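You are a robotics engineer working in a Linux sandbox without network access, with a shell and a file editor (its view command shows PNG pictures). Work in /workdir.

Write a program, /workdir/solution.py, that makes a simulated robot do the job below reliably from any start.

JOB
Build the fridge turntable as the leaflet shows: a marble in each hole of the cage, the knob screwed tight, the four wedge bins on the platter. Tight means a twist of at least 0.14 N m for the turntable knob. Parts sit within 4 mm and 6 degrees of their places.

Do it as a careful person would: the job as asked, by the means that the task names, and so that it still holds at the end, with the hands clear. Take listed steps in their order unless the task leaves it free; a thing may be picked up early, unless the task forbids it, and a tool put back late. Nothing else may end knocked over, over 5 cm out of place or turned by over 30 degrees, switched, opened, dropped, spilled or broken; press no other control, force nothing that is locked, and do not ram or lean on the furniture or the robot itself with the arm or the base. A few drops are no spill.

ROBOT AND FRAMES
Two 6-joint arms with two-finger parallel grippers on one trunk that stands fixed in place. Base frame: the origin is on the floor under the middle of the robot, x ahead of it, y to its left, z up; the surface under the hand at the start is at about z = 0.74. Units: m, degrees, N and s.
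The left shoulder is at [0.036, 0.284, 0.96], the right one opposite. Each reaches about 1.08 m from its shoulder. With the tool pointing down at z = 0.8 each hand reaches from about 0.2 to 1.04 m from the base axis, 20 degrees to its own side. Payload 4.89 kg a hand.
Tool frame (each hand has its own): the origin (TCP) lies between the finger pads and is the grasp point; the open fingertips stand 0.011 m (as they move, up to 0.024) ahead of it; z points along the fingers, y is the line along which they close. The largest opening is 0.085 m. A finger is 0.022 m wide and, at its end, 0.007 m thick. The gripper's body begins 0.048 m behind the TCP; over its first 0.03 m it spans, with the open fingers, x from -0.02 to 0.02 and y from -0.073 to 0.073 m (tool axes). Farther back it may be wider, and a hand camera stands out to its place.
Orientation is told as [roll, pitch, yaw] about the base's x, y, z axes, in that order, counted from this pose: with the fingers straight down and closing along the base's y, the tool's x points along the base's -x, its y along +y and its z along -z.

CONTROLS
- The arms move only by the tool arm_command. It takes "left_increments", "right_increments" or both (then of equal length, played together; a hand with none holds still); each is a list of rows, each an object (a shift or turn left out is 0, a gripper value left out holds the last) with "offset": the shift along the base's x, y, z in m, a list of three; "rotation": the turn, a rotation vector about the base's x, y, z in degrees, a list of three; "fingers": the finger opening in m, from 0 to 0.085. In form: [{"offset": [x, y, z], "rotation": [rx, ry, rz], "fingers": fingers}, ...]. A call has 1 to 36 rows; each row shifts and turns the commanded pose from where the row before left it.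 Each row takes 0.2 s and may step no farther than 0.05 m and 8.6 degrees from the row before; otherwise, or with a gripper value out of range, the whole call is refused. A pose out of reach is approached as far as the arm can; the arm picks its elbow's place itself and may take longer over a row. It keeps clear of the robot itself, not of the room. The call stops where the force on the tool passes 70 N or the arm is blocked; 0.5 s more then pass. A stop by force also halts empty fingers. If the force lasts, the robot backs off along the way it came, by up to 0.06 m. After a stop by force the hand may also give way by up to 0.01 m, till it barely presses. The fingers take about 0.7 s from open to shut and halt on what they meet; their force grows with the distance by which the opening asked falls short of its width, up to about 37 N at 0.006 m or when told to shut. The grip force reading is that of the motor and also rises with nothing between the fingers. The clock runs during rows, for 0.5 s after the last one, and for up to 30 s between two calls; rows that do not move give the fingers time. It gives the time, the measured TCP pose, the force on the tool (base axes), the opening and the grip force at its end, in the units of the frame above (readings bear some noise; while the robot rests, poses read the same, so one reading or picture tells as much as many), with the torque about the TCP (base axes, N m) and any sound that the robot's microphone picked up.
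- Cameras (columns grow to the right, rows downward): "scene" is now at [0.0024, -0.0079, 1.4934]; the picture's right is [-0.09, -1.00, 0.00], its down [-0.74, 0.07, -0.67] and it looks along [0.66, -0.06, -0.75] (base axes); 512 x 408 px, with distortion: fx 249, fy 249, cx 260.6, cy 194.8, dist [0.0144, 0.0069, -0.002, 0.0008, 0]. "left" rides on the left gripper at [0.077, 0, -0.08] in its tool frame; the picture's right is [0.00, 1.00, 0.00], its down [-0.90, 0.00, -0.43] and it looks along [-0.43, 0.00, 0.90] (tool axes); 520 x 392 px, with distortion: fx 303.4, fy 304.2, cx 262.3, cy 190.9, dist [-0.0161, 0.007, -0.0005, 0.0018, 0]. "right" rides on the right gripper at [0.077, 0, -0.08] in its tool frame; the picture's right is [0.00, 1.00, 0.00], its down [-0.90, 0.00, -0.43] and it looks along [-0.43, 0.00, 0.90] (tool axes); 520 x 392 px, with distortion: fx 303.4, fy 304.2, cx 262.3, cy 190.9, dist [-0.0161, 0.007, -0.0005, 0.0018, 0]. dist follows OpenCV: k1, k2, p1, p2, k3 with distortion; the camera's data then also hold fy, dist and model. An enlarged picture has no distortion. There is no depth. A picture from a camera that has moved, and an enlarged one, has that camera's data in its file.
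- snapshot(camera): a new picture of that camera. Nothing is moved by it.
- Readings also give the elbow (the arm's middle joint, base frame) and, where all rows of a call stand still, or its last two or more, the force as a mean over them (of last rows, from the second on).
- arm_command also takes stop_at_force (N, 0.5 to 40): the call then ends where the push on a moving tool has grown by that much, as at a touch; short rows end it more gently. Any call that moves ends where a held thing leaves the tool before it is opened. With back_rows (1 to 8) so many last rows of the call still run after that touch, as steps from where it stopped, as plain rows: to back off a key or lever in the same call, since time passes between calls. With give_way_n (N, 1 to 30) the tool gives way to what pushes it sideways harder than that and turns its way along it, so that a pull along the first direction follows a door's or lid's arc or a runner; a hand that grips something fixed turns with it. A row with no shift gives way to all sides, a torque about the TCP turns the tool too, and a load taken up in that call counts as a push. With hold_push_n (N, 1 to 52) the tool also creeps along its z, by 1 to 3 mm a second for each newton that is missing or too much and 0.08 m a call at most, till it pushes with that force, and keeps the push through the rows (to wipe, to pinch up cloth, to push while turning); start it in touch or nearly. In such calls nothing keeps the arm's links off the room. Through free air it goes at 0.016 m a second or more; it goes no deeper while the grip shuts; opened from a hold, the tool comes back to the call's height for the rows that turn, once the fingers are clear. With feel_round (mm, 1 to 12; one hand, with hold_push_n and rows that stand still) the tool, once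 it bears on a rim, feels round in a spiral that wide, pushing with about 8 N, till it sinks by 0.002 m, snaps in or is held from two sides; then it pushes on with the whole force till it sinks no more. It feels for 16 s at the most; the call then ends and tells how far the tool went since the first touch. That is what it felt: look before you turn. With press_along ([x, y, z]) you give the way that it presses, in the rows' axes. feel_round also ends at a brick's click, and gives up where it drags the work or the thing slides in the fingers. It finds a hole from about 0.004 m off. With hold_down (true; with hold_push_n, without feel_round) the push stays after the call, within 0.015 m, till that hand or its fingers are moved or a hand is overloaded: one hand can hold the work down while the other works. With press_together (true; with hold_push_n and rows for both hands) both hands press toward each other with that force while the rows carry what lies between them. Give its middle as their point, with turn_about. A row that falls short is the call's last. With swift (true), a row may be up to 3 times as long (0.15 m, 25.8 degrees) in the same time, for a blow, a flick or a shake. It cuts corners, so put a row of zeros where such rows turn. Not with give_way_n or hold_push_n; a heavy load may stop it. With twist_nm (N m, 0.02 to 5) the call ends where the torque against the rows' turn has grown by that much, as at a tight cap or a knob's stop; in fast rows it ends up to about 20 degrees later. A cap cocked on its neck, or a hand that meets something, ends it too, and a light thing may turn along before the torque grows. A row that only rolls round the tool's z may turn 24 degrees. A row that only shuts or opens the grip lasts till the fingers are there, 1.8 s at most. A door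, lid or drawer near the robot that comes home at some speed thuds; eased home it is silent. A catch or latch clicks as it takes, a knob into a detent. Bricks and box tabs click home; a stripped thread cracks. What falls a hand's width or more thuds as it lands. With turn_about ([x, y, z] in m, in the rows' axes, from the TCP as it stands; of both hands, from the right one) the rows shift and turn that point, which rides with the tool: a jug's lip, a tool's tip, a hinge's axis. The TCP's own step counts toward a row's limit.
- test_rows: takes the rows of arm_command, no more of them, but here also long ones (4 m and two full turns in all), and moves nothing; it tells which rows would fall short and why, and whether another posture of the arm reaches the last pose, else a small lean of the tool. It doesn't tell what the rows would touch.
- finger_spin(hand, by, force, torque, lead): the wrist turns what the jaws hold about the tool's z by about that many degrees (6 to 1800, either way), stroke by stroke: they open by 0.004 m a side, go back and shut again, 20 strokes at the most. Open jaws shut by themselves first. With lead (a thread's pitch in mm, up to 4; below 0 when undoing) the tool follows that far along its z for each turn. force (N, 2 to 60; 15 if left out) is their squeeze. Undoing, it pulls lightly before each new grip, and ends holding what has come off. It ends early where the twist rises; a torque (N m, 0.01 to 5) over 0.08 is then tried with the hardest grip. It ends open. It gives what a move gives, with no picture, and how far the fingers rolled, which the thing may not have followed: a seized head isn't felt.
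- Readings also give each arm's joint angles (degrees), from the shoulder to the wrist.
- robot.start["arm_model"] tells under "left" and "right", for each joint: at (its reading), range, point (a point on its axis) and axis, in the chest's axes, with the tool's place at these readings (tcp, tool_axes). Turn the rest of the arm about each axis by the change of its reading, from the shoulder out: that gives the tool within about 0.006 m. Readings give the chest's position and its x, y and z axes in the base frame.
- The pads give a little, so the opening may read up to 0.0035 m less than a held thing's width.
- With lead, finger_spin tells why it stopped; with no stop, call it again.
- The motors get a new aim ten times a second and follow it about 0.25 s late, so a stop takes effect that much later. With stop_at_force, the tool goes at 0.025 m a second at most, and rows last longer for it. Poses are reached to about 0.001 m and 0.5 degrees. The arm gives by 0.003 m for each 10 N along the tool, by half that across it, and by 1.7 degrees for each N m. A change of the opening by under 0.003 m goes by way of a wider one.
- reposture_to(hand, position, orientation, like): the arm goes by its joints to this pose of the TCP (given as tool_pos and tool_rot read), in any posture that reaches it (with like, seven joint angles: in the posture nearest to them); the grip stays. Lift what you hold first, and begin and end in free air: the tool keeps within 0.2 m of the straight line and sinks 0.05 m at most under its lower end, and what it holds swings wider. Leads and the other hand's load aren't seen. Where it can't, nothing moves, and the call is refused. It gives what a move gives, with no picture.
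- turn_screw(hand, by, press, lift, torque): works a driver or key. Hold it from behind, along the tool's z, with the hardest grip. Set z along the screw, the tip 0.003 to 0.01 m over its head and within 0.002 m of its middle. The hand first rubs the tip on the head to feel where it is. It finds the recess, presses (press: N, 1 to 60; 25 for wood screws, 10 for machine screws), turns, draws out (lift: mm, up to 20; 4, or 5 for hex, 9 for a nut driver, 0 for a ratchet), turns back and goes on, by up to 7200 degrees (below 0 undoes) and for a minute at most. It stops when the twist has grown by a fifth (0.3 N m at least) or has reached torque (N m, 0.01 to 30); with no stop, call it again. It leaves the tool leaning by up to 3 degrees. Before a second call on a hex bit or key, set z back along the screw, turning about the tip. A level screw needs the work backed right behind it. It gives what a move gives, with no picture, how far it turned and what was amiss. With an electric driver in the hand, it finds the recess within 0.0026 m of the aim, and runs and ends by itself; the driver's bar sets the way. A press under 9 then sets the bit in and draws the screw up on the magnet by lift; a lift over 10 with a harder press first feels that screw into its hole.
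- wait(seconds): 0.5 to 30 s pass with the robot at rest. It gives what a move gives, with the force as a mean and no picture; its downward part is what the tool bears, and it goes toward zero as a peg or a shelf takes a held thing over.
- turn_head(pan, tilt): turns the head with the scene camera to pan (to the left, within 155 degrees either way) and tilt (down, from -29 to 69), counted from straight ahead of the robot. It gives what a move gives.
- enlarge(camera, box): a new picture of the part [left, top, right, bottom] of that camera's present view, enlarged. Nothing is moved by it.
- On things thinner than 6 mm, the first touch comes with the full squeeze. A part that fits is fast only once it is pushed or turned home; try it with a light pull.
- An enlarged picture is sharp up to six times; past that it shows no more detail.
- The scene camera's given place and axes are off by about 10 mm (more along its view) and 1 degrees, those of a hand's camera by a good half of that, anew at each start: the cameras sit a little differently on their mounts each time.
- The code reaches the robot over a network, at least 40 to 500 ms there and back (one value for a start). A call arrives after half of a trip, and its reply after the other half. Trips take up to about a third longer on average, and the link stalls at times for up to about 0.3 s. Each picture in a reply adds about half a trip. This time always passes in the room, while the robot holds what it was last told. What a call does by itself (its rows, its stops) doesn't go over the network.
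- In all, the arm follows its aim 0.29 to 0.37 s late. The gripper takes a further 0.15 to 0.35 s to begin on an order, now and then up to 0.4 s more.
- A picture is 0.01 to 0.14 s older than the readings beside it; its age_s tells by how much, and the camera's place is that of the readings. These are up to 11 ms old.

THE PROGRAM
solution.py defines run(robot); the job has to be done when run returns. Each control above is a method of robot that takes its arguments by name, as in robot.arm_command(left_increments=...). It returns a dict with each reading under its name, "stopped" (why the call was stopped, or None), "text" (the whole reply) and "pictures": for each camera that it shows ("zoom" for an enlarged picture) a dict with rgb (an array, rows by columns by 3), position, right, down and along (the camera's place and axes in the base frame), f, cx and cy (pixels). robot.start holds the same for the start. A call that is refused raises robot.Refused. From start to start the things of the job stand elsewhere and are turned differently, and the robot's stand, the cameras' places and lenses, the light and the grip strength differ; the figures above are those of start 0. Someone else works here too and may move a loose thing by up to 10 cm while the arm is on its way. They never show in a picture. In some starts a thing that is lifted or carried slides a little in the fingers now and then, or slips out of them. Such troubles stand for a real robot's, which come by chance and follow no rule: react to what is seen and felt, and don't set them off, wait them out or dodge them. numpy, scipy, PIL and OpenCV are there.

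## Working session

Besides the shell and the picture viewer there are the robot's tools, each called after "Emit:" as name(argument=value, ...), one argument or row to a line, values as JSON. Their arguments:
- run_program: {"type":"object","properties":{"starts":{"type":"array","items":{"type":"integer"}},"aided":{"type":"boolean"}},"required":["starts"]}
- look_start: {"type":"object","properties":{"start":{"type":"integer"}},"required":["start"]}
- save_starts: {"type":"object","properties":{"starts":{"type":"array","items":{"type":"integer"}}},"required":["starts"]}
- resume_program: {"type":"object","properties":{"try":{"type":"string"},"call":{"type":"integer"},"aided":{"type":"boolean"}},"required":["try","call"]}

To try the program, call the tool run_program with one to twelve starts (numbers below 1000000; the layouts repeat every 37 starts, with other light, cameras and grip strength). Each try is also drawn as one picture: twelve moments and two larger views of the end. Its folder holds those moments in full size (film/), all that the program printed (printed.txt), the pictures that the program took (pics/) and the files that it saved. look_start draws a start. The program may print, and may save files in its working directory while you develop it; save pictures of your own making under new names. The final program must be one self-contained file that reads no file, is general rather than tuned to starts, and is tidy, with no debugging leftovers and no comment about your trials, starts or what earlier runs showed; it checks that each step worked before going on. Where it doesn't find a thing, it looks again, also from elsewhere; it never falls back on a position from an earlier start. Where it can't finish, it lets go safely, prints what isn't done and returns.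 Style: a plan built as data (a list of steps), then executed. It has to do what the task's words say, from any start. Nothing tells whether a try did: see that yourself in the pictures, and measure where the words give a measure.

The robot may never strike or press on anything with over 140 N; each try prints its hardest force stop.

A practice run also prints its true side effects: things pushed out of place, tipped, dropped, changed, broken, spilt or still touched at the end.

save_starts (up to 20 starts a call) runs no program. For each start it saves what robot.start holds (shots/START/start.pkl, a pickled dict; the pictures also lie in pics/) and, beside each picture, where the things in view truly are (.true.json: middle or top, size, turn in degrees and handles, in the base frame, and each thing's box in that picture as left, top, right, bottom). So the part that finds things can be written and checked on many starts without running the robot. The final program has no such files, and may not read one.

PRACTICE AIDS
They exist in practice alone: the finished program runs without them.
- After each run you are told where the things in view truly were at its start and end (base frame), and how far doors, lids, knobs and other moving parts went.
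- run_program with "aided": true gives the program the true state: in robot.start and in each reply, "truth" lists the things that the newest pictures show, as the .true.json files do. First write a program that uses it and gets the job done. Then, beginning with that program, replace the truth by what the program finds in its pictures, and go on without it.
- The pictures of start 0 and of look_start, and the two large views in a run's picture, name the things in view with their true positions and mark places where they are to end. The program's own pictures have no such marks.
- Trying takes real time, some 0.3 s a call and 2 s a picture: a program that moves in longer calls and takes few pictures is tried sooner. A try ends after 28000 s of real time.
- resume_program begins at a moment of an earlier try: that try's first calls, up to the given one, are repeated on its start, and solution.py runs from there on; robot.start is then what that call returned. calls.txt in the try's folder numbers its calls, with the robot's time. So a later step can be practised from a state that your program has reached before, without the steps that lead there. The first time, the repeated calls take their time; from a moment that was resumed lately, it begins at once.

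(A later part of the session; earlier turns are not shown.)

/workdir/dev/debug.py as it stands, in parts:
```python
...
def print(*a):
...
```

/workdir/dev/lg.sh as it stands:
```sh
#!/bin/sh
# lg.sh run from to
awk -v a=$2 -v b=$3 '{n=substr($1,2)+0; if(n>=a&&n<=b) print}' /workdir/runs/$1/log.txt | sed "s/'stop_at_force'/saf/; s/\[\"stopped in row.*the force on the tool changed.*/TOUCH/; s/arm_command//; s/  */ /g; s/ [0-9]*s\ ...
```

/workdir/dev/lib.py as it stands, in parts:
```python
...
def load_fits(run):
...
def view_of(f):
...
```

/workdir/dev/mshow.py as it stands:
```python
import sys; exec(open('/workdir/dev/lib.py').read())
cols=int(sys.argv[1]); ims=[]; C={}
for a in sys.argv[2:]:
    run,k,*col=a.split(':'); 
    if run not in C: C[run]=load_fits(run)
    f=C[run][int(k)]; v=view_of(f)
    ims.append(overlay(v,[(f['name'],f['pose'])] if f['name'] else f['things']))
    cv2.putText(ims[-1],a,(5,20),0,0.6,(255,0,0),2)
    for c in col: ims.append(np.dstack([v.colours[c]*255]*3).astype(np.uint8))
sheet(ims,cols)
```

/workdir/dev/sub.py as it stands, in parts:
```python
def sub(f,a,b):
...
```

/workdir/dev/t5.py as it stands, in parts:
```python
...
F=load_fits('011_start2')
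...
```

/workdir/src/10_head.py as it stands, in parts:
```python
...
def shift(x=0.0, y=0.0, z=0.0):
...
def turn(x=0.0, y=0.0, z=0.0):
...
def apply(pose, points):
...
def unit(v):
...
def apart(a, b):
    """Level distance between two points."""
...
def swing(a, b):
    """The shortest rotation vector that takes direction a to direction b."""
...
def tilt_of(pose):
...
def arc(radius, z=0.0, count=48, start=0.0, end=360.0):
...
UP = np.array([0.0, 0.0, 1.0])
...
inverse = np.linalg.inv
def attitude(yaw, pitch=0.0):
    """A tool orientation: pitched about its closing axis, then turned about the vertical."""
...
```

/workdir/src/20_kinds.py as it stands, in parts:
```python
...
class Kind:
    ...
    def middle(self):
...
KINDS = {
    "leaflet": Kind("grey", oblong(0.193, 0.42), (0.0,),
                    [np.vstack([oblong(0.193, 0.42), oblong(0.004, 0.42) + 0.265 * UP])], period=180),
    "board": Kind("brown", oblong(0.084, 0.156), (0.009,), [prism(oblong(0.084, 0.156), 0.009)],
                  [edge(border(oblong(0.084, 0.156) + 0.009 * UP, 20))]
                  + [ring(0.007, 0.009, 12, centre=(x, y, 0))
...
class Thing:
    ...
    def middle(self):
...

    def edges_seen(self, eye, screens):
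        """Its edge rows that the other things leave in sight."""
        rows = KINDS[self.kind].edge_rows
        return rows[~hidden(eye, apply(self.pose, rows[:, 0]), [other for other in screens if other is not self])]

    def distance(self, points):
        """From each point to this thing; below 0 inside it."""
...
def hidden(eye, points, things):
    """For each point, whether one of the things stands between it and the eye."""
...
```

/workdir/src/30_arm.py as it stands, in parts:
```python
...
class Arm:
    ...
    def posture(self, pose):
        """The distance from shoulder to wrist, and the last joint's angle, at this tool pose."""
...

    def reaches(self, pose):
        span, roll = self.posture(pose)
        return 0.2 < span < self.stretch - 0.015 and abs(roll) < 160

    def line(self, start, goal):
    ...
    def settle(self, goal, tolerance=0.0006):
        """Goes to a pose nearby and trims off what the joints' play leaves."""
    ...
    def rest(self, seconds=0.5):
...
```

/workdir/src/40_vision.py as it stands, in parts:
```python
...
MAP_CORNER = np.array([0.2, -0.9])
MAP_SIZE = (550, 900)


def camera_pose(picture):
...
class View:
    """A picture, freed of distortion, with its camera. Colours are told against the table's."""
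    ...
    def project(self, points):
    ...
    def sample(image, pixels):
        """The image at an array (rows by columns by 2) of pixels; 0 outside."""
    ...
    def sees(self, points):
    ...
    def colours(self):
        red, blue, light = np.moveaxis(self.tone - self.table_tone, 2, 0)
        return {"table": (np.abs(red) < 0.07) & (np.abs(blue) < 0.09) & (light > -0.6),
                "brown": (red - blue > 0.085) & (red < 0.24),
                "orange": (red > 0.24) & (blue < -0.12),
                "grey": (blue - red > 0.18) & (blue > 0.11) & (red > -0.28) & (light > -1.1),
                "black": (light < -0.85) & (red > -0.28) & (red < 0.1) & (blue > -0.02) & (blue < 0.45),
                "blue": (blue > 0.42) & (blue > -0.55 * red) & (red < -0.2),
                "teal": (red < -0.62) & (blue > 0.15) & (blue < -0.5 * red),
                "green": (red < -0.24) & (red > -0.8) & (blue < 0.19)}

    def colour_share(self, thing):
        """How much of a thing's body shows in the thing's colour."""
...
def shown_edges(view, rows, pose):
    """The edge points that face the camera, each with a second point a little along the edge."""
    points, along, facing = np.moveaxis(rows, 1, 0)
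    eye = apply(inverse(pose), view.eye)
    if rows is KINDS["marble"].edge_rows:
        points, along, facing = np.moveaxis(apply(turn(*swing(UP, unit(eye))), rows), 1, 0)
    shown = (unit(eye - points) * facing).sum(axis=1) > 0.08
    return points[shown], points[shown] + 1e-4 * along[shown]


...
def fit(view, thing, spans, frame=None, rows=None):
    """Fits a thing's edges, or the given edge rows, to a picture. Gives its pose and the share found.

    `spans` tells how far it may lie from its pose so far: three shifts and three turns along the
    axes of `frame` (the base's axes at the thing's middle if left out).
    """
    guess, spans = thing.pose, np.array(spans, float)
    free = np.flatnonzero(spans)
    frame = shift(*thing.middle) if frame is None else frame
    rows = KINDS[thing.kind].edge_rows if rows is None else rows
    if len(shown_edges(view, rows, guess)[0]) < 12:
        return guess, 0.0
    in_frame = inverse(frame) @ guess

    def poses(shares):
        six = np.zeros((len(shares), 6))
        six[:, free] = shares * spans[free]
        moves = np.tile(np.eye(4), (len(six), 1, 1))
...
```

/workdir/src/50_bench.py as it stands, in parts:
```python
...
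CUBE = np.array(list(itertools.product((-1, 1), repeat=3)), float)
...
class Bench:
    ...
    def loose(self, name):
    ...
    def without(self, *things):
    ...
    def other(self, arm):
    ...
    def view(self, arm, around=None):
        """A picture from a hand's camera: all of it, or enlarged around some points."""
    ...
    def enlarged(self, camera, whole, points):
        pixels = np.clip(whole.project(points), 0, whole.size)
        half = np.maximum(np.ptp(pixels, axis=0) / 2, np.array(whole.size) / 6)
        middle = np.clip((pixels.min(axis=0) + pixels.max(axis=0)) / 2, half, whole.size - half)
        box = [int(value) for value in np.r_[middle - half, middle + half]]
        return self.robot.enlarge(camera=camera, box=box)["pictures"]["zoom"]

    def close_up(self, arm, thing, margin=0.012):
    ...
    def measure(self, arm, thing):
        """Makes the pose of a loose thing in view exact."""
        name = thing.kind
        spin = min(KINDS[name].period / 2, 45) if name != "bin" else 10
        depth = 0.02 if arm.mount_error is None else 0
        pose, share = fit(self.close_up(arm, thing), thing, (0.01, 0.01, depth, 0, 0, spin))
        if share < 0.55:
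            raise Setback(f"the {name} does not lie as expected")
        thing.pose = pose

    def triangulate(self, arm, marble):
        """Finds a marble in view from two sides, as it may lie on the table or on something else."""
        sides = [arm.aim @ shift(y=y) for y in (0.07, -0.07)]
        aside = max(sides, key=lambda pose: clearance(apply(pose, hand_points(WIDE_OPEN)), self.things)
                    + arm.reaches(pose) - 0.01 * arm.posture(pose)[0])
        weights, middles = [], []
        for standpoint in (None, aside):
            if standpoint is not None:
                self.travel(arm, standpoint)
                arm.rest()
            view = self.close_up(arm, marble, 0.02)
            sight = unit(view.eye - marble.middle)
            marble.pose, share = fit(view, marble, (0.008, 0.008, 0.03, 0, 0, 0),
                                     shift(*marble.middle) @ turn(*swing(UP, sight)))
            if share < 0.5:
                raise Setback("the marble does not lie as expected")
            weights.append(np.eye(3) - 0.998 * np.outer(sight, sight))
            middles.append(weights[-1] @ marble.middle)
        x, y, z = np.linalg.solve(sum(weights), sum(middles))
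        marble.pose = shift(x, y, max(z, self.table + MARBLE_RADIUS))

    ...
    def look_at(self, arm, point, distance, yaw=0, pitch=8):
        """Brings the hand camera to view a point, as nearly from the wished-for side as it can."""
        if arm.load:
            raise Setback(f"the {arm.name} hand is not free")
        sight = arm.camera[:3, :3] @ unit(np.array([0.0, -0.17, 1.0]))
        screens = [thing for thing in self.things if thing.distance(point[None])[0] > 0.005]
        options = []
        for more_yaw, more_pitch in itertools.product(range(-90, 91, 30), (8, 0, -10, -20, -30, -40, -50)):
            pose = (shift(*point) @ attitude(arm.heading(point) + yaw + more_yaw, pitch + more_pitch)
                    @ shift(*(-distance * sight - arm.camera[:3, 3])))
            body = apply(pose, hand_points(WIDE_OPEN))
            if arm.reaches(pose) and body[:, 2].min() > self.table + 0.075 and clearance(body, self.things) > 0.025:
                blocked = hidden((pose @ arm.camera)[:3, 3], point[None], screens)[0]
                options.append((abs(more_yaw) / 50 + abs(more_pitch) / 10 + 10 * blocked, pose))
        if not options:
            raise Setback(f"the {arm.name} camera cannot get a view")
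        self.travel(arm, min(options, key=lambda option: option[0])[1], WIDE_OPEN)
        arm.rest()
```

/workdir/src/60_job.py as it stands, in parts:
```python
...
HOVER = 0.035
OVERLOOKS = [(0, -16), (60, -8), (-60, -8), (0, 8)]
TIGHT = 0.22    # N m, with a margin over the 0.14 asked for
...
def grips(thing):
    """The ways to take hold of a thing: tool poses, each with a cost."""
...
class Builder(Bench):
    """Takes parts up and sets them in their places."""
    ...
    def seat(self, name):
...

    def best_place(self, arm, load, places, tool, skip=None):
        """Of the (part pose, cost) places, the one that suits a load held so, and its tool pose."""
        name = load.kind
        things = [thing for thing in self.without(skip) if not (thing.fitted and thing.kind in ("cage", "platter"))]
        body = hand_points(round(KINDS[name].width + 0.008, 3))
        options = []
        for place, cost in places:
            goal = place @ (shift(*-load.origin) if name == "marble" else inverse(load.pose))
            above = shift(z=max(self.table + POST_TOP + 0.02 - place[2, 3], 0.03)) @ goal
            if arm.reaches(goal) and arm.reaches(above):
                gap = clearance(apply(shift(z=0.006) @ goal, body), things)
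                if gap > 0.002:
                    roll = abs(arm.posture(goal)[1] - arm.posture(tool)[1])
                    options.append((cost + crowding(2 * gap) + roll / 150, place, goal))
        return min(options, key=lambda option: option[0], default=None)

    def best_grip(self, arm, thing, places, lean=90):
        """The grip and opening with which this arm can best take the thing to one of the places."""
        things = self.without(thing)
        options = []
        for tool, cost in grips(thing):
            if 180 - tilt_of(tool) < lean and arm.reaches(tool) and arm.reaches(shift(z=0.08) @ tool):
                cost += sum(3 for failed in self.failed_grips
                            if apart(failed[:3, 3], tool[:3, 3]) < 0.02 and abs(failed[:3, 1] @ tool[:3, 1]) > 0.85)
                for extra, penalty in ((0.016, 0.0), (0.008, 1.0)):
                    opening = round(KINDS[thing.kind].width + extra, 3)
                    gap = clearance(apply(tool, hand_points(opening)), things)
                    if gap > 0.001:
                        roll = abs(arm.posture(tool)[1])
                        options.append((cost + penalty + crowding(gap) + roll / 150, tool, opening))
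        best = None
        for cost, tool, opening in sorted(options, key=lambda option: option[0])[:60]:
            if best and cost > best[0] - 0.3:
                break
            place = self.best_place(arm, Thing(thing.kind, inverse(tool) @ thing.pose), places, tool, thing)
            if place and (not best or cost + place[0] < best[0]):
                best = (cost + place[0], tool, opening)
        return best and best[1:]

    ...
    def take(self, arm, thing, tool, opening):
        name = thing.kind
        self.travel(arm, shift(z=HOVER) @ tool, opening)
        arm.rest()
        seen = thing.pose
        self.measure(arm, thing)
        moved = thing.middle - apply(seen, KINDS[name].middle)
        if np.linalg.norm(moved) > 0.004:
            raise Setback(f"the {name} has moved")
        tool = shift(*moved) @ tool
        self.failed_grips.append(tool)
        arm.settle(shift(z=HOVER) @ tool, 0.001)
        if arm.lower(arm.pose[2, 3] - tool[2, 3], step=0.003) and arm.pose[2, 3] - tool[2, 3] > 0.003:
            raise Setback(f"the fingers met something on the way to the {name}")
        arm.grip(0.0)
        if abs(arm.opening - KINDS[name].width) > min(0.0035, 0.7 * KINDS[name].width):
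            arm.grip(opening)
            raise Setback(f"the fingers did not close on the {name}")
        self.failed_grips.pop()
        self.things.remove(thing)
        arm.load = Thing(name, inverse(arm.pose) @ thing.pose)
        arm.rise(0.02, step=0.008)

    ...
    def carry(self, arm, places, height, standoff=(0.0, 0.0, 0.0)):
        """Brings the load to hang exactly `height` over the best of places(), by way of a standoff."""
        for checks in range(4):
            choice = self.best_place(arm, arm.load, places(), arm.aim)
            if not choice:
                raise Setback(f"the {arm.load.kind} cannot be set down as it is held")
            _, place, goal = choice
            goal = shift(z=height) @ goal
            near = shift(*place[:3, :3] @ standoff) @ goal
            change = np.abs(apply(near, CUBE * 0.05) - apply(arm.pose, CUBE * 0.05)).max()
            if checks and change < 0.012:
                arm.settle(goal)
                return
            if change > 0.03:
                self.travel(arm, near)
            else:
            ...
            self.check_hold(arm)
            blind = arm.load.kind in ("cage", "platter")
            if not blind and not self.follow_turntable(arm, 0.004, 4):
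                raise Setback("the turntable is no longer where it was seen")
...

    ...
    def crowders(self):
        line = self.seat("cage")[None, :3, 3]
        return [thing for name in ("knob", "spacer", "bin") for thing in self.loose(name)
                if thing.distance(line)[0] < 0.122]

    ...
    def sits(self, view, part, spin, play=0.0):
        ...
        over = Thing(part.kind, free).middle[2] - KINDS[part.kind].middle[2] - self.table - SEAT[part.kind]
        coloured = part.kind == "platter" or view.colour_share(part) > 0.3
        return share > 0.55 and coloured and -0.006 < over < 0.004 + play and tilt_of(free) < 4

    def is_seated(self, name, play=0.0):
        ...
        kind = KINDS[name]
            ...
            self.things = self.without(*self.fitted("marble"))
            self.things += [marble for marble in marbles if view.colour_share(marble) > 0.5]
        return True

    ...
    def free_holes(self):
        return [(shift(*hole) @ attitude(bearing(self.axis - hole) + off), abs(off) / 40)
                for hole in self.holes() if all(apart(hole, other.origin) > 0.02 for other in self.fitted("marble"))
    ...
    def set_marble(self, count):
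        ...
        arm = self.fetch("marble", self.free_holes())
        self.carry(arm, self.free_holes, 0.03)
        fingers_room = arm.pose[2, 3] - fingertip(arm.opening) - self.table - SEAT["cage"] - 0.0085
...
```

```bash
cd /workdir && dev/lg.sh 013_start6 536 560 200 | grep -v "things pic" | cut -c1-170; dev/lg.sh 013_start6 616 618 170;  python3 dev/mshow.py 4 013_start6:173:black 013_start11:129:black 013_start11:128:black  013_start6:178:black
```

```text
[536] right {saf: 4.0} [0.7816, -0.1579, 0.7661] [0.1, -0.1, 12.1] F [0.1, 0.8, -0.7] Tz 0.0 w 0.0443 []
[538] taken w 0.028
[541] fit#175 carry/check_hold spacer q 1.00 at [557.1 0. 864. ] moved [-0.2 0.2 0. ] tilt 1.1 yaw 14.9 col 0.93 ERR [ 0.1 0. -0. ] tt 0
[542] fit#176 carry/follow_turntable base q 0.88 at [557. -2.4 791.2] moved [-0.1 -0.2 0. ] tilt 0.0 yaw 0.4 col 0.97 ERR [ 1. -0.4 -0.8] tt 0
[545] right {saf: 5} [0.5587, -0.0013, 0.8461] [-0.1, 0.9, 27.0] F [-0.6, 0.0, 1.3] Tz 0.0 w 0.0272 TOUCH
[550] fit#177 is_seated/sits spacer q 0.98 at [557.2 -2.1 825.7] moved [0.2 0.3 0. ] tilt 0.0 yaw 0.0 col 0.18 ERR [ 0.2 0.9 -0.3] tt 0
[550] fit#178 is_seated/sits spacer q 0.98 at [557.2 -2.1 825.7] moved [ 0. -0. 0.] tilt 0.0 yaw 0.0 col 0.18 ERR [ 0.2 0.9 -0.3] tt 0
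[553] fit#179 find_turntable/follow_turntable base q 0.62 at [557.5 -3.1 791.2] moved [ 0.5 -0.7 0. ] tilt 0.0 yaw -0.2 col 1.00 ERR [ 1.5 -1.1 -0.8] tt 0
[556] fit#180 find_turntable/follow_turntable base q 0.89 at [557.2 -1.7 791.2] moved [-0.3 1.4 0. ] tilt 0.0 yaw 0.4 col 0.98 ERR [ 1.2 0.3 -0.8] tt 0
[559] fit#181 is_seated/sits spacer q 0.98 at [557.1 -2.2 825.7] moved [-0.1 -0.6 0. ] tilt 0.0 yaw 0.0 col 0.24 ERR [ 0.1 0.8 -0.3] tt 0
[559] fit#182 is_seated/sits spacer q 0.98 at [557.1 -2.2 825.7] moved [-0. -0. 0.] tilt 0.0 yaw 0.0 col 0.24 ERR [ 0.1 0.8 -0.3] tt 0
[618] fit#197 is_seated/sits spacer q 0.98 at [557.1 -2.9 825.7] moved [-0.1 -1.2 0. ] tilt 0.0 yaw 0.0 col 0.34 ERR [ 0.1 0.1 -0.3] tt 0
[618] fit#198 is_seated/sits spacer q 0.98 at [557.1 -3. 825.4] moved [ 0. -0.1 -0.3] tilt 0.0 yaw 0.0 col 0.34 ERR [ 0.1 -0. -0.6] tt 0
[618] ## done: spacer on the post
```

View /workdir/view/a.png

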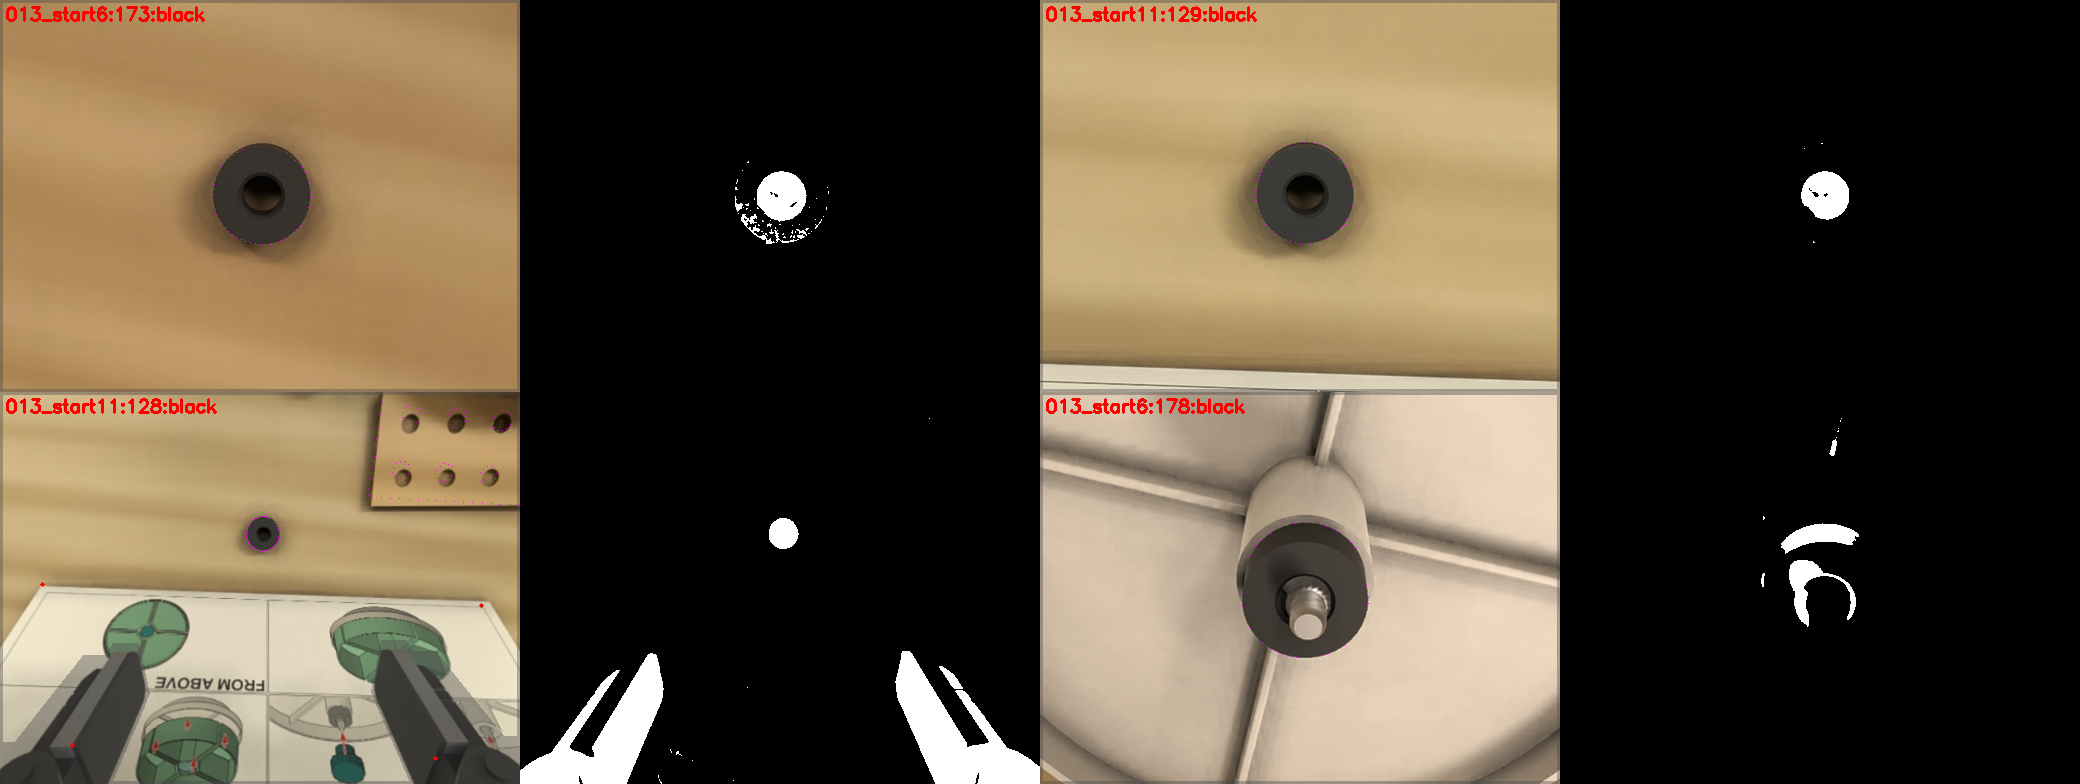

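```bash
cd /workdir && cat > dev/tones.py <<'E'
import sys; exec(open('/workdir/dev/lib.py').read())
import collections
S=collections.defaultdict(list)
for run in sys.argv[1:]:
    for k,f in enumerate(load_fits(run)):
        n=f['name']
        if n not in ('spacer','base','platter','knob','bin','cage') or f['q']<0.7 or f['who'][-1] not in('measure','sits','is_seated'): continue
        v=view_of(f); T=v.tone-v.table_tone
        P={'spacer':arc(0.0105,0.012),'base':arc(0.05,0.01),'platter':arc(0.07,0.004),'knob':arc(0.01,0.03),'bin':arc(0.07,0.003,20,25,65),'cage':arc(0.035,0.007)}[n]
        P=apply(f['pose'],P); P=P[v.sees(P)]
        if len(P)<5: continue
        t=np.median(v.sample(T,v.project(P)[None])[0],axis=0)
        S[n,'/'.join(f['who'])].append(np.r_[t,t[1]-t[0],v.colour_share(Thing(n,f['pose']))])
for k in sorted(S): a=np.array(S[k]); print(k,len(a),'min',a.min(0),'med',np.median(a,0),'max',a.max(0))
E
python3 dev/tones.py 010_start0 011_start2 011_start3 $(cd runs; ls -d 013*)
```

```text
('base', 'inspect/measure') 11 min [-0.14  0.26 -0.2   0.39  1.  ] med [-0.13  0.27 -0.05  0.4   1.  ] max [-0.13  0.28  0.06  0.42  1.  ]
('bin', 'has_bins/sits') 154 min [-1.15  0.05 -0.82  0.49  0.53] med [-0.47  0.1  -0.36  0.56  1.  ] max [-0.38  0.3  -0.03  1.42  1.  ]
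('bin', 'inspect/measure') 45 min [-0.54  0.04 -0.52  0.51  0.99] med [-0.49  0.08 -0.18  0.57  1.  ] max [-0.43  0.12  0.04  0.58  1.  ]
('bin', 'take/measure') 43 min [-0.55  0.01 -0.71  0.4   0.73] med [-0.5   0.07 -0.28  0.57  0.87] max [-0.35  0.12 -0.04  0.59  0.99]
('cage', 'inspect/measure') 23 min [ 0.44 -0.43 -0.23 -0.89  0.81] med [ 0.46 -0.41 -0.15 -0.86  0.83] max [ 0.47 -0.37 -0.03 -0.82  0.84]
('cage', 'is_seated/sits') 222 min [ 0.42 -0.5  -0.44 -0.97  0.76] med [ 0.47 -0.48 -0.26 -0.95  0.82] max [ 0.49 -0.29 -0.08 -0.71  0.87]
('cage', 'take/measure') 12 min [ 0.43 -0.4  -0.31 -0.86  0.69] med [ 0.46 -0.35 -0.19 -0.82  0.71] max [ 0.48 -0.28 -0.03 -0.71  0.74]
('knob', 'inspect/measure') 7 min [-1.08  0.27 -0.57  1.31  0.94] med [-1.07  0.3  -0.43  1.35  0.96] max [-1.01  0.3  -0.24  1.38  1.  ]
('knob', 'is_seated/sits') 26 min [-1.08  0.27 -0.65  1.15  0.97] med [-1.03  0.29 -0.39  1.32  0.99] max [-0.86  0.3  -0.2   1.38  1.  ]
('knob', 'take/measure') 10 min [-1.08  0.27 -0.8   1.2   0.87] med [-1.05  0.29 -0.63  1.33  0.98] max [-0.92  0.3  -0.32  1.38  0.99]
('platter', 'inspect/measure') 10 min [-0.14  0.26  0.29  0.38  1.  ] med [-0.13  0.26  0.42  0.39  1.  ] max [-0.13  0.27  0.53  0.41  1.  ]
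('platter', 'is_seated/sits') 14 min [-0.13  0.25  0.28  0.38  1.  ] med [-0.13  0.26  0.31  0.38  1.  ] max [-0.13  0.27  0.38  0.4   1.  ]
('platter', 'take/measure') 10 min [-0.13  0.25  0.27  0.38  0.97] med [-0.13  0.26  0.37  0.38  0.99] max [-0.13  0.27  0.42  0.4   1.  ]
('spacer', 'inspect/measure') 11 min [-0.16  0.28 -1.02  0.42  0.28] med [-0.14  0.29 -0.97  0.43  0.96] max [-0.14  0.29 -0.81  0.45  1.  ]
('spacer', 'is_seated/sits') 18 min [-0.15  0.27 -1.16  0.42  0.18] med [-0.14  0.3  -0.95  0.44  0.71] max [-0.14  0.3  -0.69  0.45  0.75]
('spacer', 'take/measure') 11 min [-0.17  0.27 -1.28  0.41  0.96] med [-0.15  0.28 -1.09  0.42  1.  ] max [-0.14  0.29 -0.98  0.45  1.  ]
```

```bash
cd /workdir && for a in "6 664 678" "6 780 795" "10 474 490" "7 412 418"; do set -- $a; echo == $a; dev/lg.sh 013_start$1 $2 $3 200 | grep -v "things pic\|/measure.*q 0.[6-9]" | cut -c1-175; done
```

```text
== 6 664 678
[664] right {saf: 4.0} [0.5063, -0.3743, 0.793] [0.0, 0.1, 76.5] F [-0.9, 0.7, -0.2] Tz 0.0 w 0.0195 []
[666] taken w 0.004
[669] fit#211 carry/check_hold bin q 0.97 at [602.5 -82.4 835.1] moved [ 0.2 -0.3 0.2] tilt 0.3 yaw -103.9 col 0.85 ERR [ 0.5 -0.4 0.1] tt 0 yawerr 0.1
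[670] fit#212 carry/follow_turntable base q 0.50 at [561.4 -6.1 791.2] moved [ 4.2 -4.1 0. ] tilt 0.0 yaw -0.2 col 0.26 
[676] right {saf: 4.0} [0.6117, -0.0945, 0.8418] [-0.1, 0.1, 29.0] F [0.9, -0.6, 2.1] Tz 0.0 w 0.0044 TOUCH
[676] ## setback: the bin does not go down into its quarter
[678] right {saf: 4.0} [0.4544, -0.2775, 0.7933] [-0.3, 0.3, -75.6] F [-1.0, -0.1, 0.9] Tz 0.02 w 0.0044 TOUCH
== 6 780 795
[782] left {saf: 4.0} [0.7875, 0.3559, 0.7911] [0.1, -0.1, 23.3] F [0.4, 0.7, 0.4] Tz 0.04 w 0.0199 []
[784] taken w 0.005
[788] fit#251 carry/check_hold bin q 0.63 at [516.7 81.9 838.6] moved [ 2.1 -0.9 0.3] tilt 0.3 yaw 68.8 col 0.56 ERR [ 1.7 0.9 -0.4] tt 0 yawerr -3.2
[789] fit#252 carry/follow_turntable base q 0.60 at [559.9 -8.4 791.2] moved [ 0.6 -0.8 0. ] tilt 0.0 yaw -3.0 col 0.24 
[793] left {saf: 4.0} [0.5103, 0.0869, 0.834] [0.2, 0.3, -152.9] F [-0.8, 0.4, 0.5] Tz 0.0 w 0.0047 TOUCH
[793] ## setback: the bin does not go down into its quarter
[795] left {saf: 4.0} [0.4543, 0.2472, 0.7915] [-0.2, 0.2, -102.8] F [0.2, -0.6, 0.0] Tz -0.03 w 0.0047 TOUCH
== 10 474 490
[477] right {saf: 4.0} [0.6116, -0.4169, 0.7923] [-0.2, 0.1, 37.9] F [-0.1, -0.4, 0.5] Tz 0.01 w 0.0199 []
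[479] taken w 0.004
[482] fit#157 carry/check_hold bin q 0.77 at [720.3 -33. 837.8] moved [-0.1 0.1 -0.1] tilt 0.3 yaw -74.6 col 0.78 ERR [-0.7 0. -0.2] tt 0 yawerr -0.6
[483] fit#158 carry/follow_turntable base q 0.60 at [641.1 15.6 791.2] moved [ 0.5 -0.1 0. ] tilt 0.0 yaw 3.2 col 0.27 ERR [ 1.1 0.6 -0.8] tt 0
[488] right {saf: 4.0} [0.7329, -0.031, 0.8349] [-0.1, -0.2, 63.4] F [0.3, -1.4, 0.7] Tz 0.02 w 0.0043 TOUCH
[488] ## setback: the bin does not go down into its quarter
[490] right {saf: 4.0} [0.5448, -0.2459, 0.7925] [-0.3, 0.4, -75.1] F [0.0, 0.0, 1.0] Tz -0.03 w 0.0043 TOUCH
== 7 412 418
[415] fit#135 inspect/measure bin q 1.00 at [ 738. -481.2 767.4] moved [-0. 0.8 0. ] tilt 0.0 yaw -151.9 col 1.00 ERR [-0. -1.2 0.4] tt 0 yawerr 0.1
[415] take right bin [ 738. -481.2 767.4] lean 0 posture 0.567 2 open 0.02 gap 30.0
[418] fit#136 take/measure bin q 0.07 at [ 747.8 -474.1 767.4] moved [9.9 7.1 0. ] tilt 0.0 yaw -158.6 col 0.02 ERR [15.8 77.9 0.4] tt 0 yawerr -7.6
[418] ## setback: the bin does not lie as expected
```

```bash
cd /workdir && python3 dev/reshow.py 3 013_start6:212 013_start6:252 013_start6:251 013_start10:158 013_start10:157 013_start7:136 >/dev/null; python3 - <<'E'
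import re,glob,collections,numpy as np
np.set_printoptions(precision=1,suppress=True,linewidth=200)
S=collections.defaultdict(list)
for f in sorted(glob.glob('/workdir/runs/013*/log.txt')):
    held=None
    for l in open(f):
        m=re.search(r'check_hold (\w+)',l)
        if m: held=m.group(1)
        m=re.search(r'carry/follow_turntable base q ([\d.]+) at \[(.*?)\] moved \[(.*?)\]',l)
        if m: S[held].append((float(m.group(1)),np.hypot(*map(float,m.group(3).split()[:2]))))
for k,a in S.items(): a=np.array(a); print(k,len(a),'q',np.percentile(a[:,0],[0,10,50])*100,'moved',np.percentile(a[:,1],[50,90,100]))
E
```

```text
marble 75 q [65. 77. 88.] moved [0.4 0.9 1.5]
spacer 7 q [83.  84.2 88. ] moved [0.5 1.  1.1]
knob 7 q [86. 86. 87.] moved [0.4 0.7 0.9]
bin 31 q [50. 55. 73.] moved [0.7 1.9 5.9]
```

View /workdir/view/a.png

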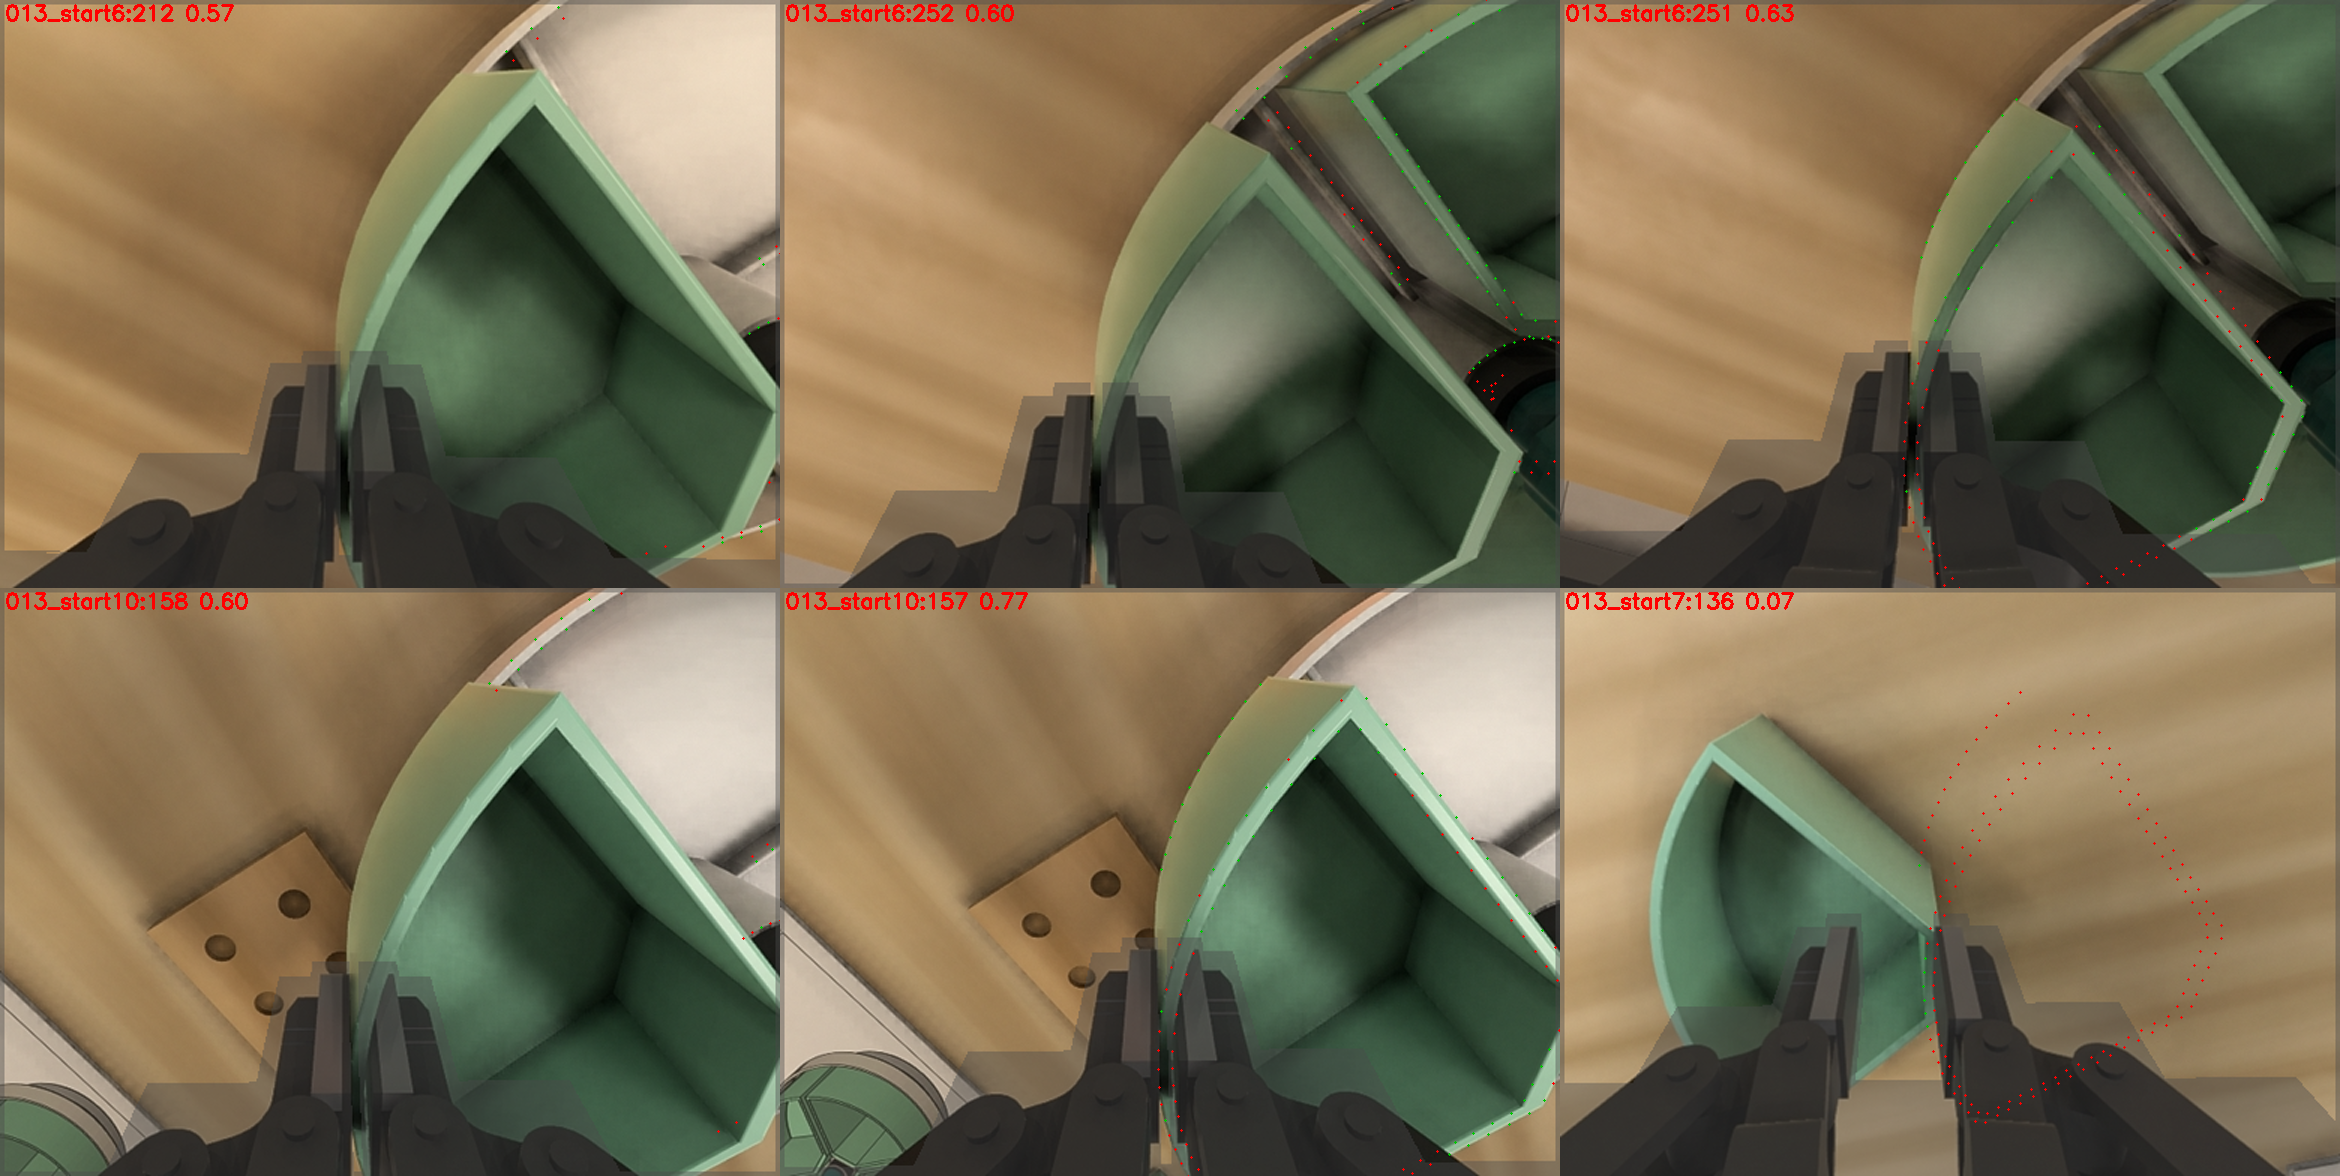

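```bash
cd /workdir && cat dev/refit.py; python3 dev/refit.py $(cd runs; ls -d 013*)
```

```text
exec(open('/workdir/dev/lib.py').read())
E={}
for run in sys.argv[1:]:
    F=load_fits(run)
    for k,f in enumerate(F):
        if f['name'] and f['who'][1]!='calibrate':
            e0=true_err(f,f['guess'])
            if e0 is not None and np.abs(e0).max()>20: key=(f['name'],f['who'][0],'absent')
            else: key=(f['name'],f['who'][0],'')
            p,q=refit(f); e=true_err(f,p)
            E.setdefault(key,[]).append((np.abs(e).max() if e is not None else -1,q,run[4:],k))
for key in sorted(E):
    r=E[key]; w=max(r); lo=min(r,key=lambda x:x[1])
    print(key,len(r),'q %.2f..%.2f..%.2f'%(lo[1],np.median([x[1] for x in r]),max(x[1] for x in r)),lo[2:],'err med %.1f max %.1f'%(np.median([x[0] for x in r]),w[0]),w[2:])
('base', 'carry', '') 120 q 0.52..0.85..1.00 ('start9', 206) err med 0.8 max 3.2 ('start5', 202)
('base', 'find_turntable', '') 58 q 0.62..0.83..0.95 ('start6', 179) err med 0.8 max 1.5 ('start11', 123)
('base', 'inspect', '') 8 q 0.99..1.00..1.00 ('start7', 16) err med 0.6 max 0.8 ('start10', 19)
('bin', 'carry', '') 31 q 0.63..0.94..1.00 ('start6', 251) err med 0.7 max 2.7 ('start9', 205)
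('bin', 'has_bins', '') 156 q 0.68..0.85..0.99 ('start9', 213) err med 0.9 max 2.9 ('start7', 176)
('bin', 'inspect', '') 32 q 0.80..0.99..1.00 ('start9', 203) err med 0.6 max 1.2 ('start7', 135)
('bin', 'take', '') 31 q 0.62..0.87..0.95 ('start9', 204) err med 0.7 max 1.2 ('start7', 148)
('bin', 'take', 'absent') 1 q 0.07..0.07..0.07 ('start7', 136) err med 77.9 max 77.9 ('start7', 136)
('board', 'fetch', '') 28 q 0.92..0.97..1.00 ('start6', 74) err med -1.0 max 0.8 ('start4', 109)
('board', 'get_bearings', '') 1 q 0.45..0.45..0.45 ('start10', 18) err med -1.0 max -1.0 ('start10', 18)
('cage', 'carry', '') 8 q 0.91..0.95..0.96 ('start6', 21) err med 0.7 max 1.1 ('start7', 21)
('cage', 'inspect', '') 17 q 1.00..1.00..1.00 ('start10', 3) err med 0.8 max 15.9 ('start8', 2)
('cage', 'is_seated', '') 222 q 0.75..0.85..0.96 ('start5', 129) err med 0.5 max 1.4 ('start8', 132)
('cage', 'is_seated', 'absent') 4 q 0.16..0.20..0.23 ('start8', 25) err med 248.3 max 248.4 ('start8', 25)
('cage', 'take', '') 9 q 0.98..1.00..1.00 ('start8', 30) err med 0.4 max 0.8 ('start11', 20)
('knob', 'carry', '') 7 q 0.88..0.94..0.97 ('start5', 162) err med 0.6 max 1.7 ('start6', 202)
('knob', 'inspect', '') 7 q 0.71..0.89..1.00 ('start11', 136) err med 0.6 max 0.9 ('start4', 117)
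('knob', 'is_seated', '') 28 q 0.54..0.90..0.95 ('start4', 123) err med 0.9 max 1.9 ('start4', 123)
('knob', 'take', '') 7 q 0.91..0.93..0.97 ('start6', 201) err med 0.7 max 1.3 ('start9', 165)
('marble', 'carry', '') 75 q 0.63..0.85..0.97 ('start6', 78) err med 0.9 max 2.7 ('start6', 134)
('marble', 'inspect', '') 150 q 0.58..0.87..0.98 ('start8', 155) err med 5.1 max 12.4 ('start11', 59)
('marble', 'take', '') 75 q 0.42..0.83..0.98 ('start8', 189) err med 0.5 max 1.3 ('start4', 80)
('platter', 'attempt', '') 36 q 0.58..0.82..0.90 ('start6', 213) err med 0.7 max 2.8 ('start6', 213)
('platter', 'carry', '') 7 q 0.76..0.83..0.87 ('start7', 107) err med 0.5 max 0.9 ('start4', 105)
('platter', 'inspect', '') 7 q 0.87..0.88..0.89 ('start11', 107) err med 0.5 max 1.0 ('start7', 105)
('platter', 'is_seated', '') 14 q 0.85..0.91..0.92 ('start11', 110) err med 0.7 max 1.1 ('start11', 111)
('platter', 'take', '') 7 q 0.76..0.83..0.86 ('start11', 108) err med 0.5 max 0.7 ('start9', 151)
('spacer', 'carry', '') 7 q 1.00..1.00..1.00 ('start10', 141) err med 0.6 max 1.0 ('start5', 155)
('spacer', 'inspect', '') 7 q 0.80..0.89..1.00 ('start5', 153) err med 0.6 max 1.0 ('start6', 173)
('spacer', 'is_seated', '') 18 q 0.98..1.00..1.00 ('start6', 177) err med 0.7 max 1.3 ('start4', 114)
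('spacer', 'is_seated', 'absent') 12 q 0.25..0.31..0.37 ('start6', 169) err med 224.0 max 225.2 ('start11', 113)
('spacer', 'take', '') 7 q 1.00..1.00..1.00 ('start10', 140) err med 0.6 max 0.8 ('start5', 154)
```

```bash
cd /workdir && python3 - <<'E'
exec(open('dev/sub.py').read())
J='src/60_job.py';B='src/50_bench.py';V='src/40_vision.py';K='src/20_kinds.py';A='src/30_arm.py'
sub(J,"OVERLOOKS = [(0, -16), (60, -8), (-60, -8), (0, 8)]","OVERLOOKS = [(0, 16), (60, 8), (-60, 8), (0, 0)]")
sub(V,'''"black": (light < -0.85) &''','''"black": (light < 0.85 * (blue - red - 1)) &''')
sub(V,'''(blue > -0.02) & (blue < 0.45),''','''(blue > -0.02)
                & (blue < 0.45),''')
sub(K,'''    def edges_seen(self, eye, screens):
        """Its edge rows that the other things leave in sight."""
        rows = KINDS[self.kind].edge_rows
''','''    def edges_seen(self, eye, screens=()):
        """Its edge rows that the other things leave in sight."""
        rows = KINDS[self.kind].edge_rows
        if self.kind == "marble":
            rows = apply(turn(*swing(UP, unit(apply(inverse(self.pose), eye)))), rows)
''')
sub(V,'''    if rows is KINDS["marble"].edge_rows:
        points, along, facing = np.moveaxis(apply(turn(*swing(UP, unit(eye))), rows), 1, 0)
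''','')
sub(V,"rows = KINDS[thing.kind].edge_rows if rows is None else rows","rows = thing.edges_seen(view.eye) if rows is None else rows")
sub(V,'''MAP_SIZE = (550, 900)
''','''MAP_SIZE = (550, 900)
FINEST_PIXEL = 0.00027
''')
sub(B,'''        half = np.maximum(np.ptp(pixels, axis=0) / 2, np.array(whole.size) / 6)
''','''        zoom = max(np.linalg.norm(points.mean(axis=0) - whole.eye) / whole.lens[0, 0] / FINEST_PIXEL, 1)
        half = np.maximum(np.ptp(pixels, axis=0), np.array(whole.size) / zoom) / 2
''')
sub(B,'''        pose, share = fit(self.close_up(arm, thing), thing, (0.01, 0.01, depth, 0, 0, spin))
''','''        view = self.close_up(arm, thing)
        pose, share = fit(view, thing, (0.01, 0.01, depth, 0, 0, spin), rows=thing.edges_seen(view.eye, self.things))
''')
sub(B,'''                                     shift(*marble.middle) @ turn(*swing(UP, sight)))
''','''                                     shift(*marble.middle) @ turn(*swing(UP, sight)),
                                     marble.edges_seen(view.eye, self.without(*self.loose("board"))))
''')
sub(A,'''    def reaches(self, pose):
        span, roll = self.posture(pose)
        return 0.2 < span < self.stretch - 0.015 and abs(roll) < 160
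''','''    def reaches(self, pose, spare=1.0):
        span, roll = self.posture(pose)
        return 0.2 < span < self.stretch - 0.008 - 0.010 * spare and abs(roll) < 164 - 6 * spare
''')
sub(J,'''    def best_place(self, arm, load, places, tool, skip=None):
        """Of the (part pose, cost) places, the one that suits a load held so, and its tool pose."""
''','''    def best_place(self, arm, load, places, tool, skip=None, spare=0.0):
        """Of the (part pose, cost) places, the one that suits a load held so, and its tool pose."""
''')
sub(J,'''            if arm.reaches(goal) and arm.reaches(above):
''','''            if arm.reaches(goal, spare) and arm.reaches(above, spare):
''')
sub(J,"if gap > 0.002:","if gap > 0.003 * spare:")
sub(J,"places, tool, thing)\n","places, tool, thing, 1.0)\n")
sub(J,'''        things = self.without(thing)
        options = []
        for tool, cost in grips(thing):
''','''        things = self.without(thing)
        neighbours = [other for other in things if other.distance(thing.middle[None])[0] < 0.06]
        options = []
        for tool, cost in grips(thing):
''')
sub(J,'''                for extra, penalty in ((0.016, 0.0), (0.008, 1.0)):
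''','''                cost += 3 * hidden((tool @ arm.camera)[:3, 3] + HOVER * UP, thing.middle[None], neighbours)[0]
                for extra, penalty in ((0.016, 0.0), (0.008, 1.0)):
''')
sub(J,'''        arm.rest()
        seen = thing.pose
''','''        arm.rest()
        self.failed_grips.append(tool)
        seen = thing.pose
''')
sub(J,'''        self.failed_grips.append(tool)
        arm.settle(shift(z=HOVER) @ tool, 0.001)
''','''        arm.settle(shift(z=HOVER) @ tool, 0.001)
''')
sub(J,'''            blind = arm.load.kind in ("cage", "platter")
''','''            blind = KINDS[arm.load.kind].size > 0.05
''')
sub(J,'''        coloured = part.kind == "platter" or view.colour_share(part) > 0.3
        return share > 0.55 and coloured and -0.006 < over < 0.004 + play and tilt_of(free) < 4
''','''        return share > 0.5 and view.colour_share(part) > 0.3 and -0.006 < over < 0.004 + play and tilt_of(free) < 4
''')
sub(J,"view.colour_share(marble) > 0.5","view.colour_share(marble) > 0.4")
sub(J,"return [(shift(*hole) @ attitude(","return [(shift(*hole + 0.005 * UP) @ attitude(")
sub(J,"self.carry(arm, self.free_holes, 0.03)","self.carry(arm, self.free_holes, 0.025)")
E
./build.sh dev && python3 dev/t5.py; python3 -c "
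import pickle;s=pickle.load(open('/workdir/shots/0/start.pkl','rb'));print(s['arm_model']['left']['range'])"
```

```text
1566 solution.py
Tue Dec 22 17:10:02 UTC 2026
False 1 2.543656349182129 3
[735.79 -98.64 740.  ] True [736.58 -99.03 740.  ] 0.25914430618286133
True [735.77 -98.65 740.  ] 0.826106071472168
knob knob True 0
knob knob True 0
spacer spacer True 0
spacer spacer False 0
platter platter True 0
cage cage True 8
[[-170.0, 170.0], [-95.0, 112.0], [0.0, 0.0], [2.0, 164.0], [-66.0, 273.0], [-170.0, 170.0], [-175.0, 175.0]]
```

```bash
cd /workdir && python3 - <<'E'
exec(open('dev/sub.py').read())
J='src/60_job.py';B='src/50_bench.py';V='src/40_vision.py';K='src/20_kinds.py';A='src/30_arm.py'
sub(K,'''        return rows[~hidden(eye, apply(self.pose, rows[:, 0]), [other for other in screens if other is not self])]
''','''        screens = [other for other in screens if other.distance(self.middle) > 0]
        return rows[~hidden(eye, apply(self.pose, rows[:, 0]), screens)]
''')
sub(B,'''marble.edges_seen(view.eye, self.without(*self.loose("board"))))''','''marble.edges_seen(view.eye, self.things))''')
sub(J,"other.distance(thing.middle[None])[0] < 0.06","other.distance(thing.middle) < 0.06")
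sub(B,"thing.distance(point[None])[0] > 0.005","thing.distance(point) > 0.005")
sub(J,'''        line = self.seat("cage")[None, :3, 3]
''','')
sub(J,"if thing.distance(line)[0] < 0.122",'if thing.distance(self.seat("cage")[:3, 3]) < 0.122')
E
./build.sh dev && python3 dev/t5.py && cat > dev/t8.py <<'E'
exec(open('/workdir/dev/lib.py').read())
class R: start=pickle.load(open('/workdir/shots/8/start.pkl','rb'))
b=Builder(R); F=load_fits('013_start8')
f=[f for f in F[:61] if f['name'] is None][-1]
b.things=[Thing(k,p) for k,p in f['things']]+[Thing('base',shift(0.65,0.011,0.74),True),Thing('cage',shift(0.65,0.011,0.75),True)]
m=min(b.loose('marble'),key=lambda t:apart(t.middle,(0.77,-0.187))); m.pose=F[61]['pose']
t=time.time(); g=b.best_grip(b.arms[1],m,b.free_holes()); print(g,time.time()-t)
b.close_up=lambda *a:view_of(F[61]); b.arms[1].mount_error=0; b.measure(b.arms[1],m); print(m.middle*1000)
R.enlarge=lambda **k:print(k) or {'pictures':{'zoom':0}}
w=View(R.start['pictures']['left'])
for d in (0.05,0.12,0.27,0.4): b.enlarged('left',w,apply(w.pose,CUBE*0.01+(0,0,d)))
E
python3 dev/t8.py
```

```text
1566 solution.py
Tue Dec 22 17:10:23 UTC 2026
False 1 2.9011001586914062 3
[735.79 -98.64 740.  ] True [736.52 -99.01 740.  ] 0.24299240112304688
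True [735.78 -98.64 740.  ] 0.8153417110443115
knob knob True 0
knob knob True 0
spacer spacer True 0
spacer spacer False 0
platter platter True 0
cage cage True 8
(array([[-0.96, -0.21, -0.2 ,  0.77],
       [-0.2 ,  0.98, -0.04, -0.19],
       [ 0.21,  0.  , -0.98,  0.77],
       [ 0.  ,  0.  ,  0.  ,  1.  ]]), 0.036) 0.9112520217895508
[ 769.66 -186.77  749.89]
{'camera': 'left', 'box': [0, 0, 520, 392]}
{'camera': 'left', 'box': [84, 57, 439, 324]}
{'camera': 'left', 'box': [183, 131, 341, 250]}
{'camera': 'left', 'box': [209, 150, 315, 231]}
```

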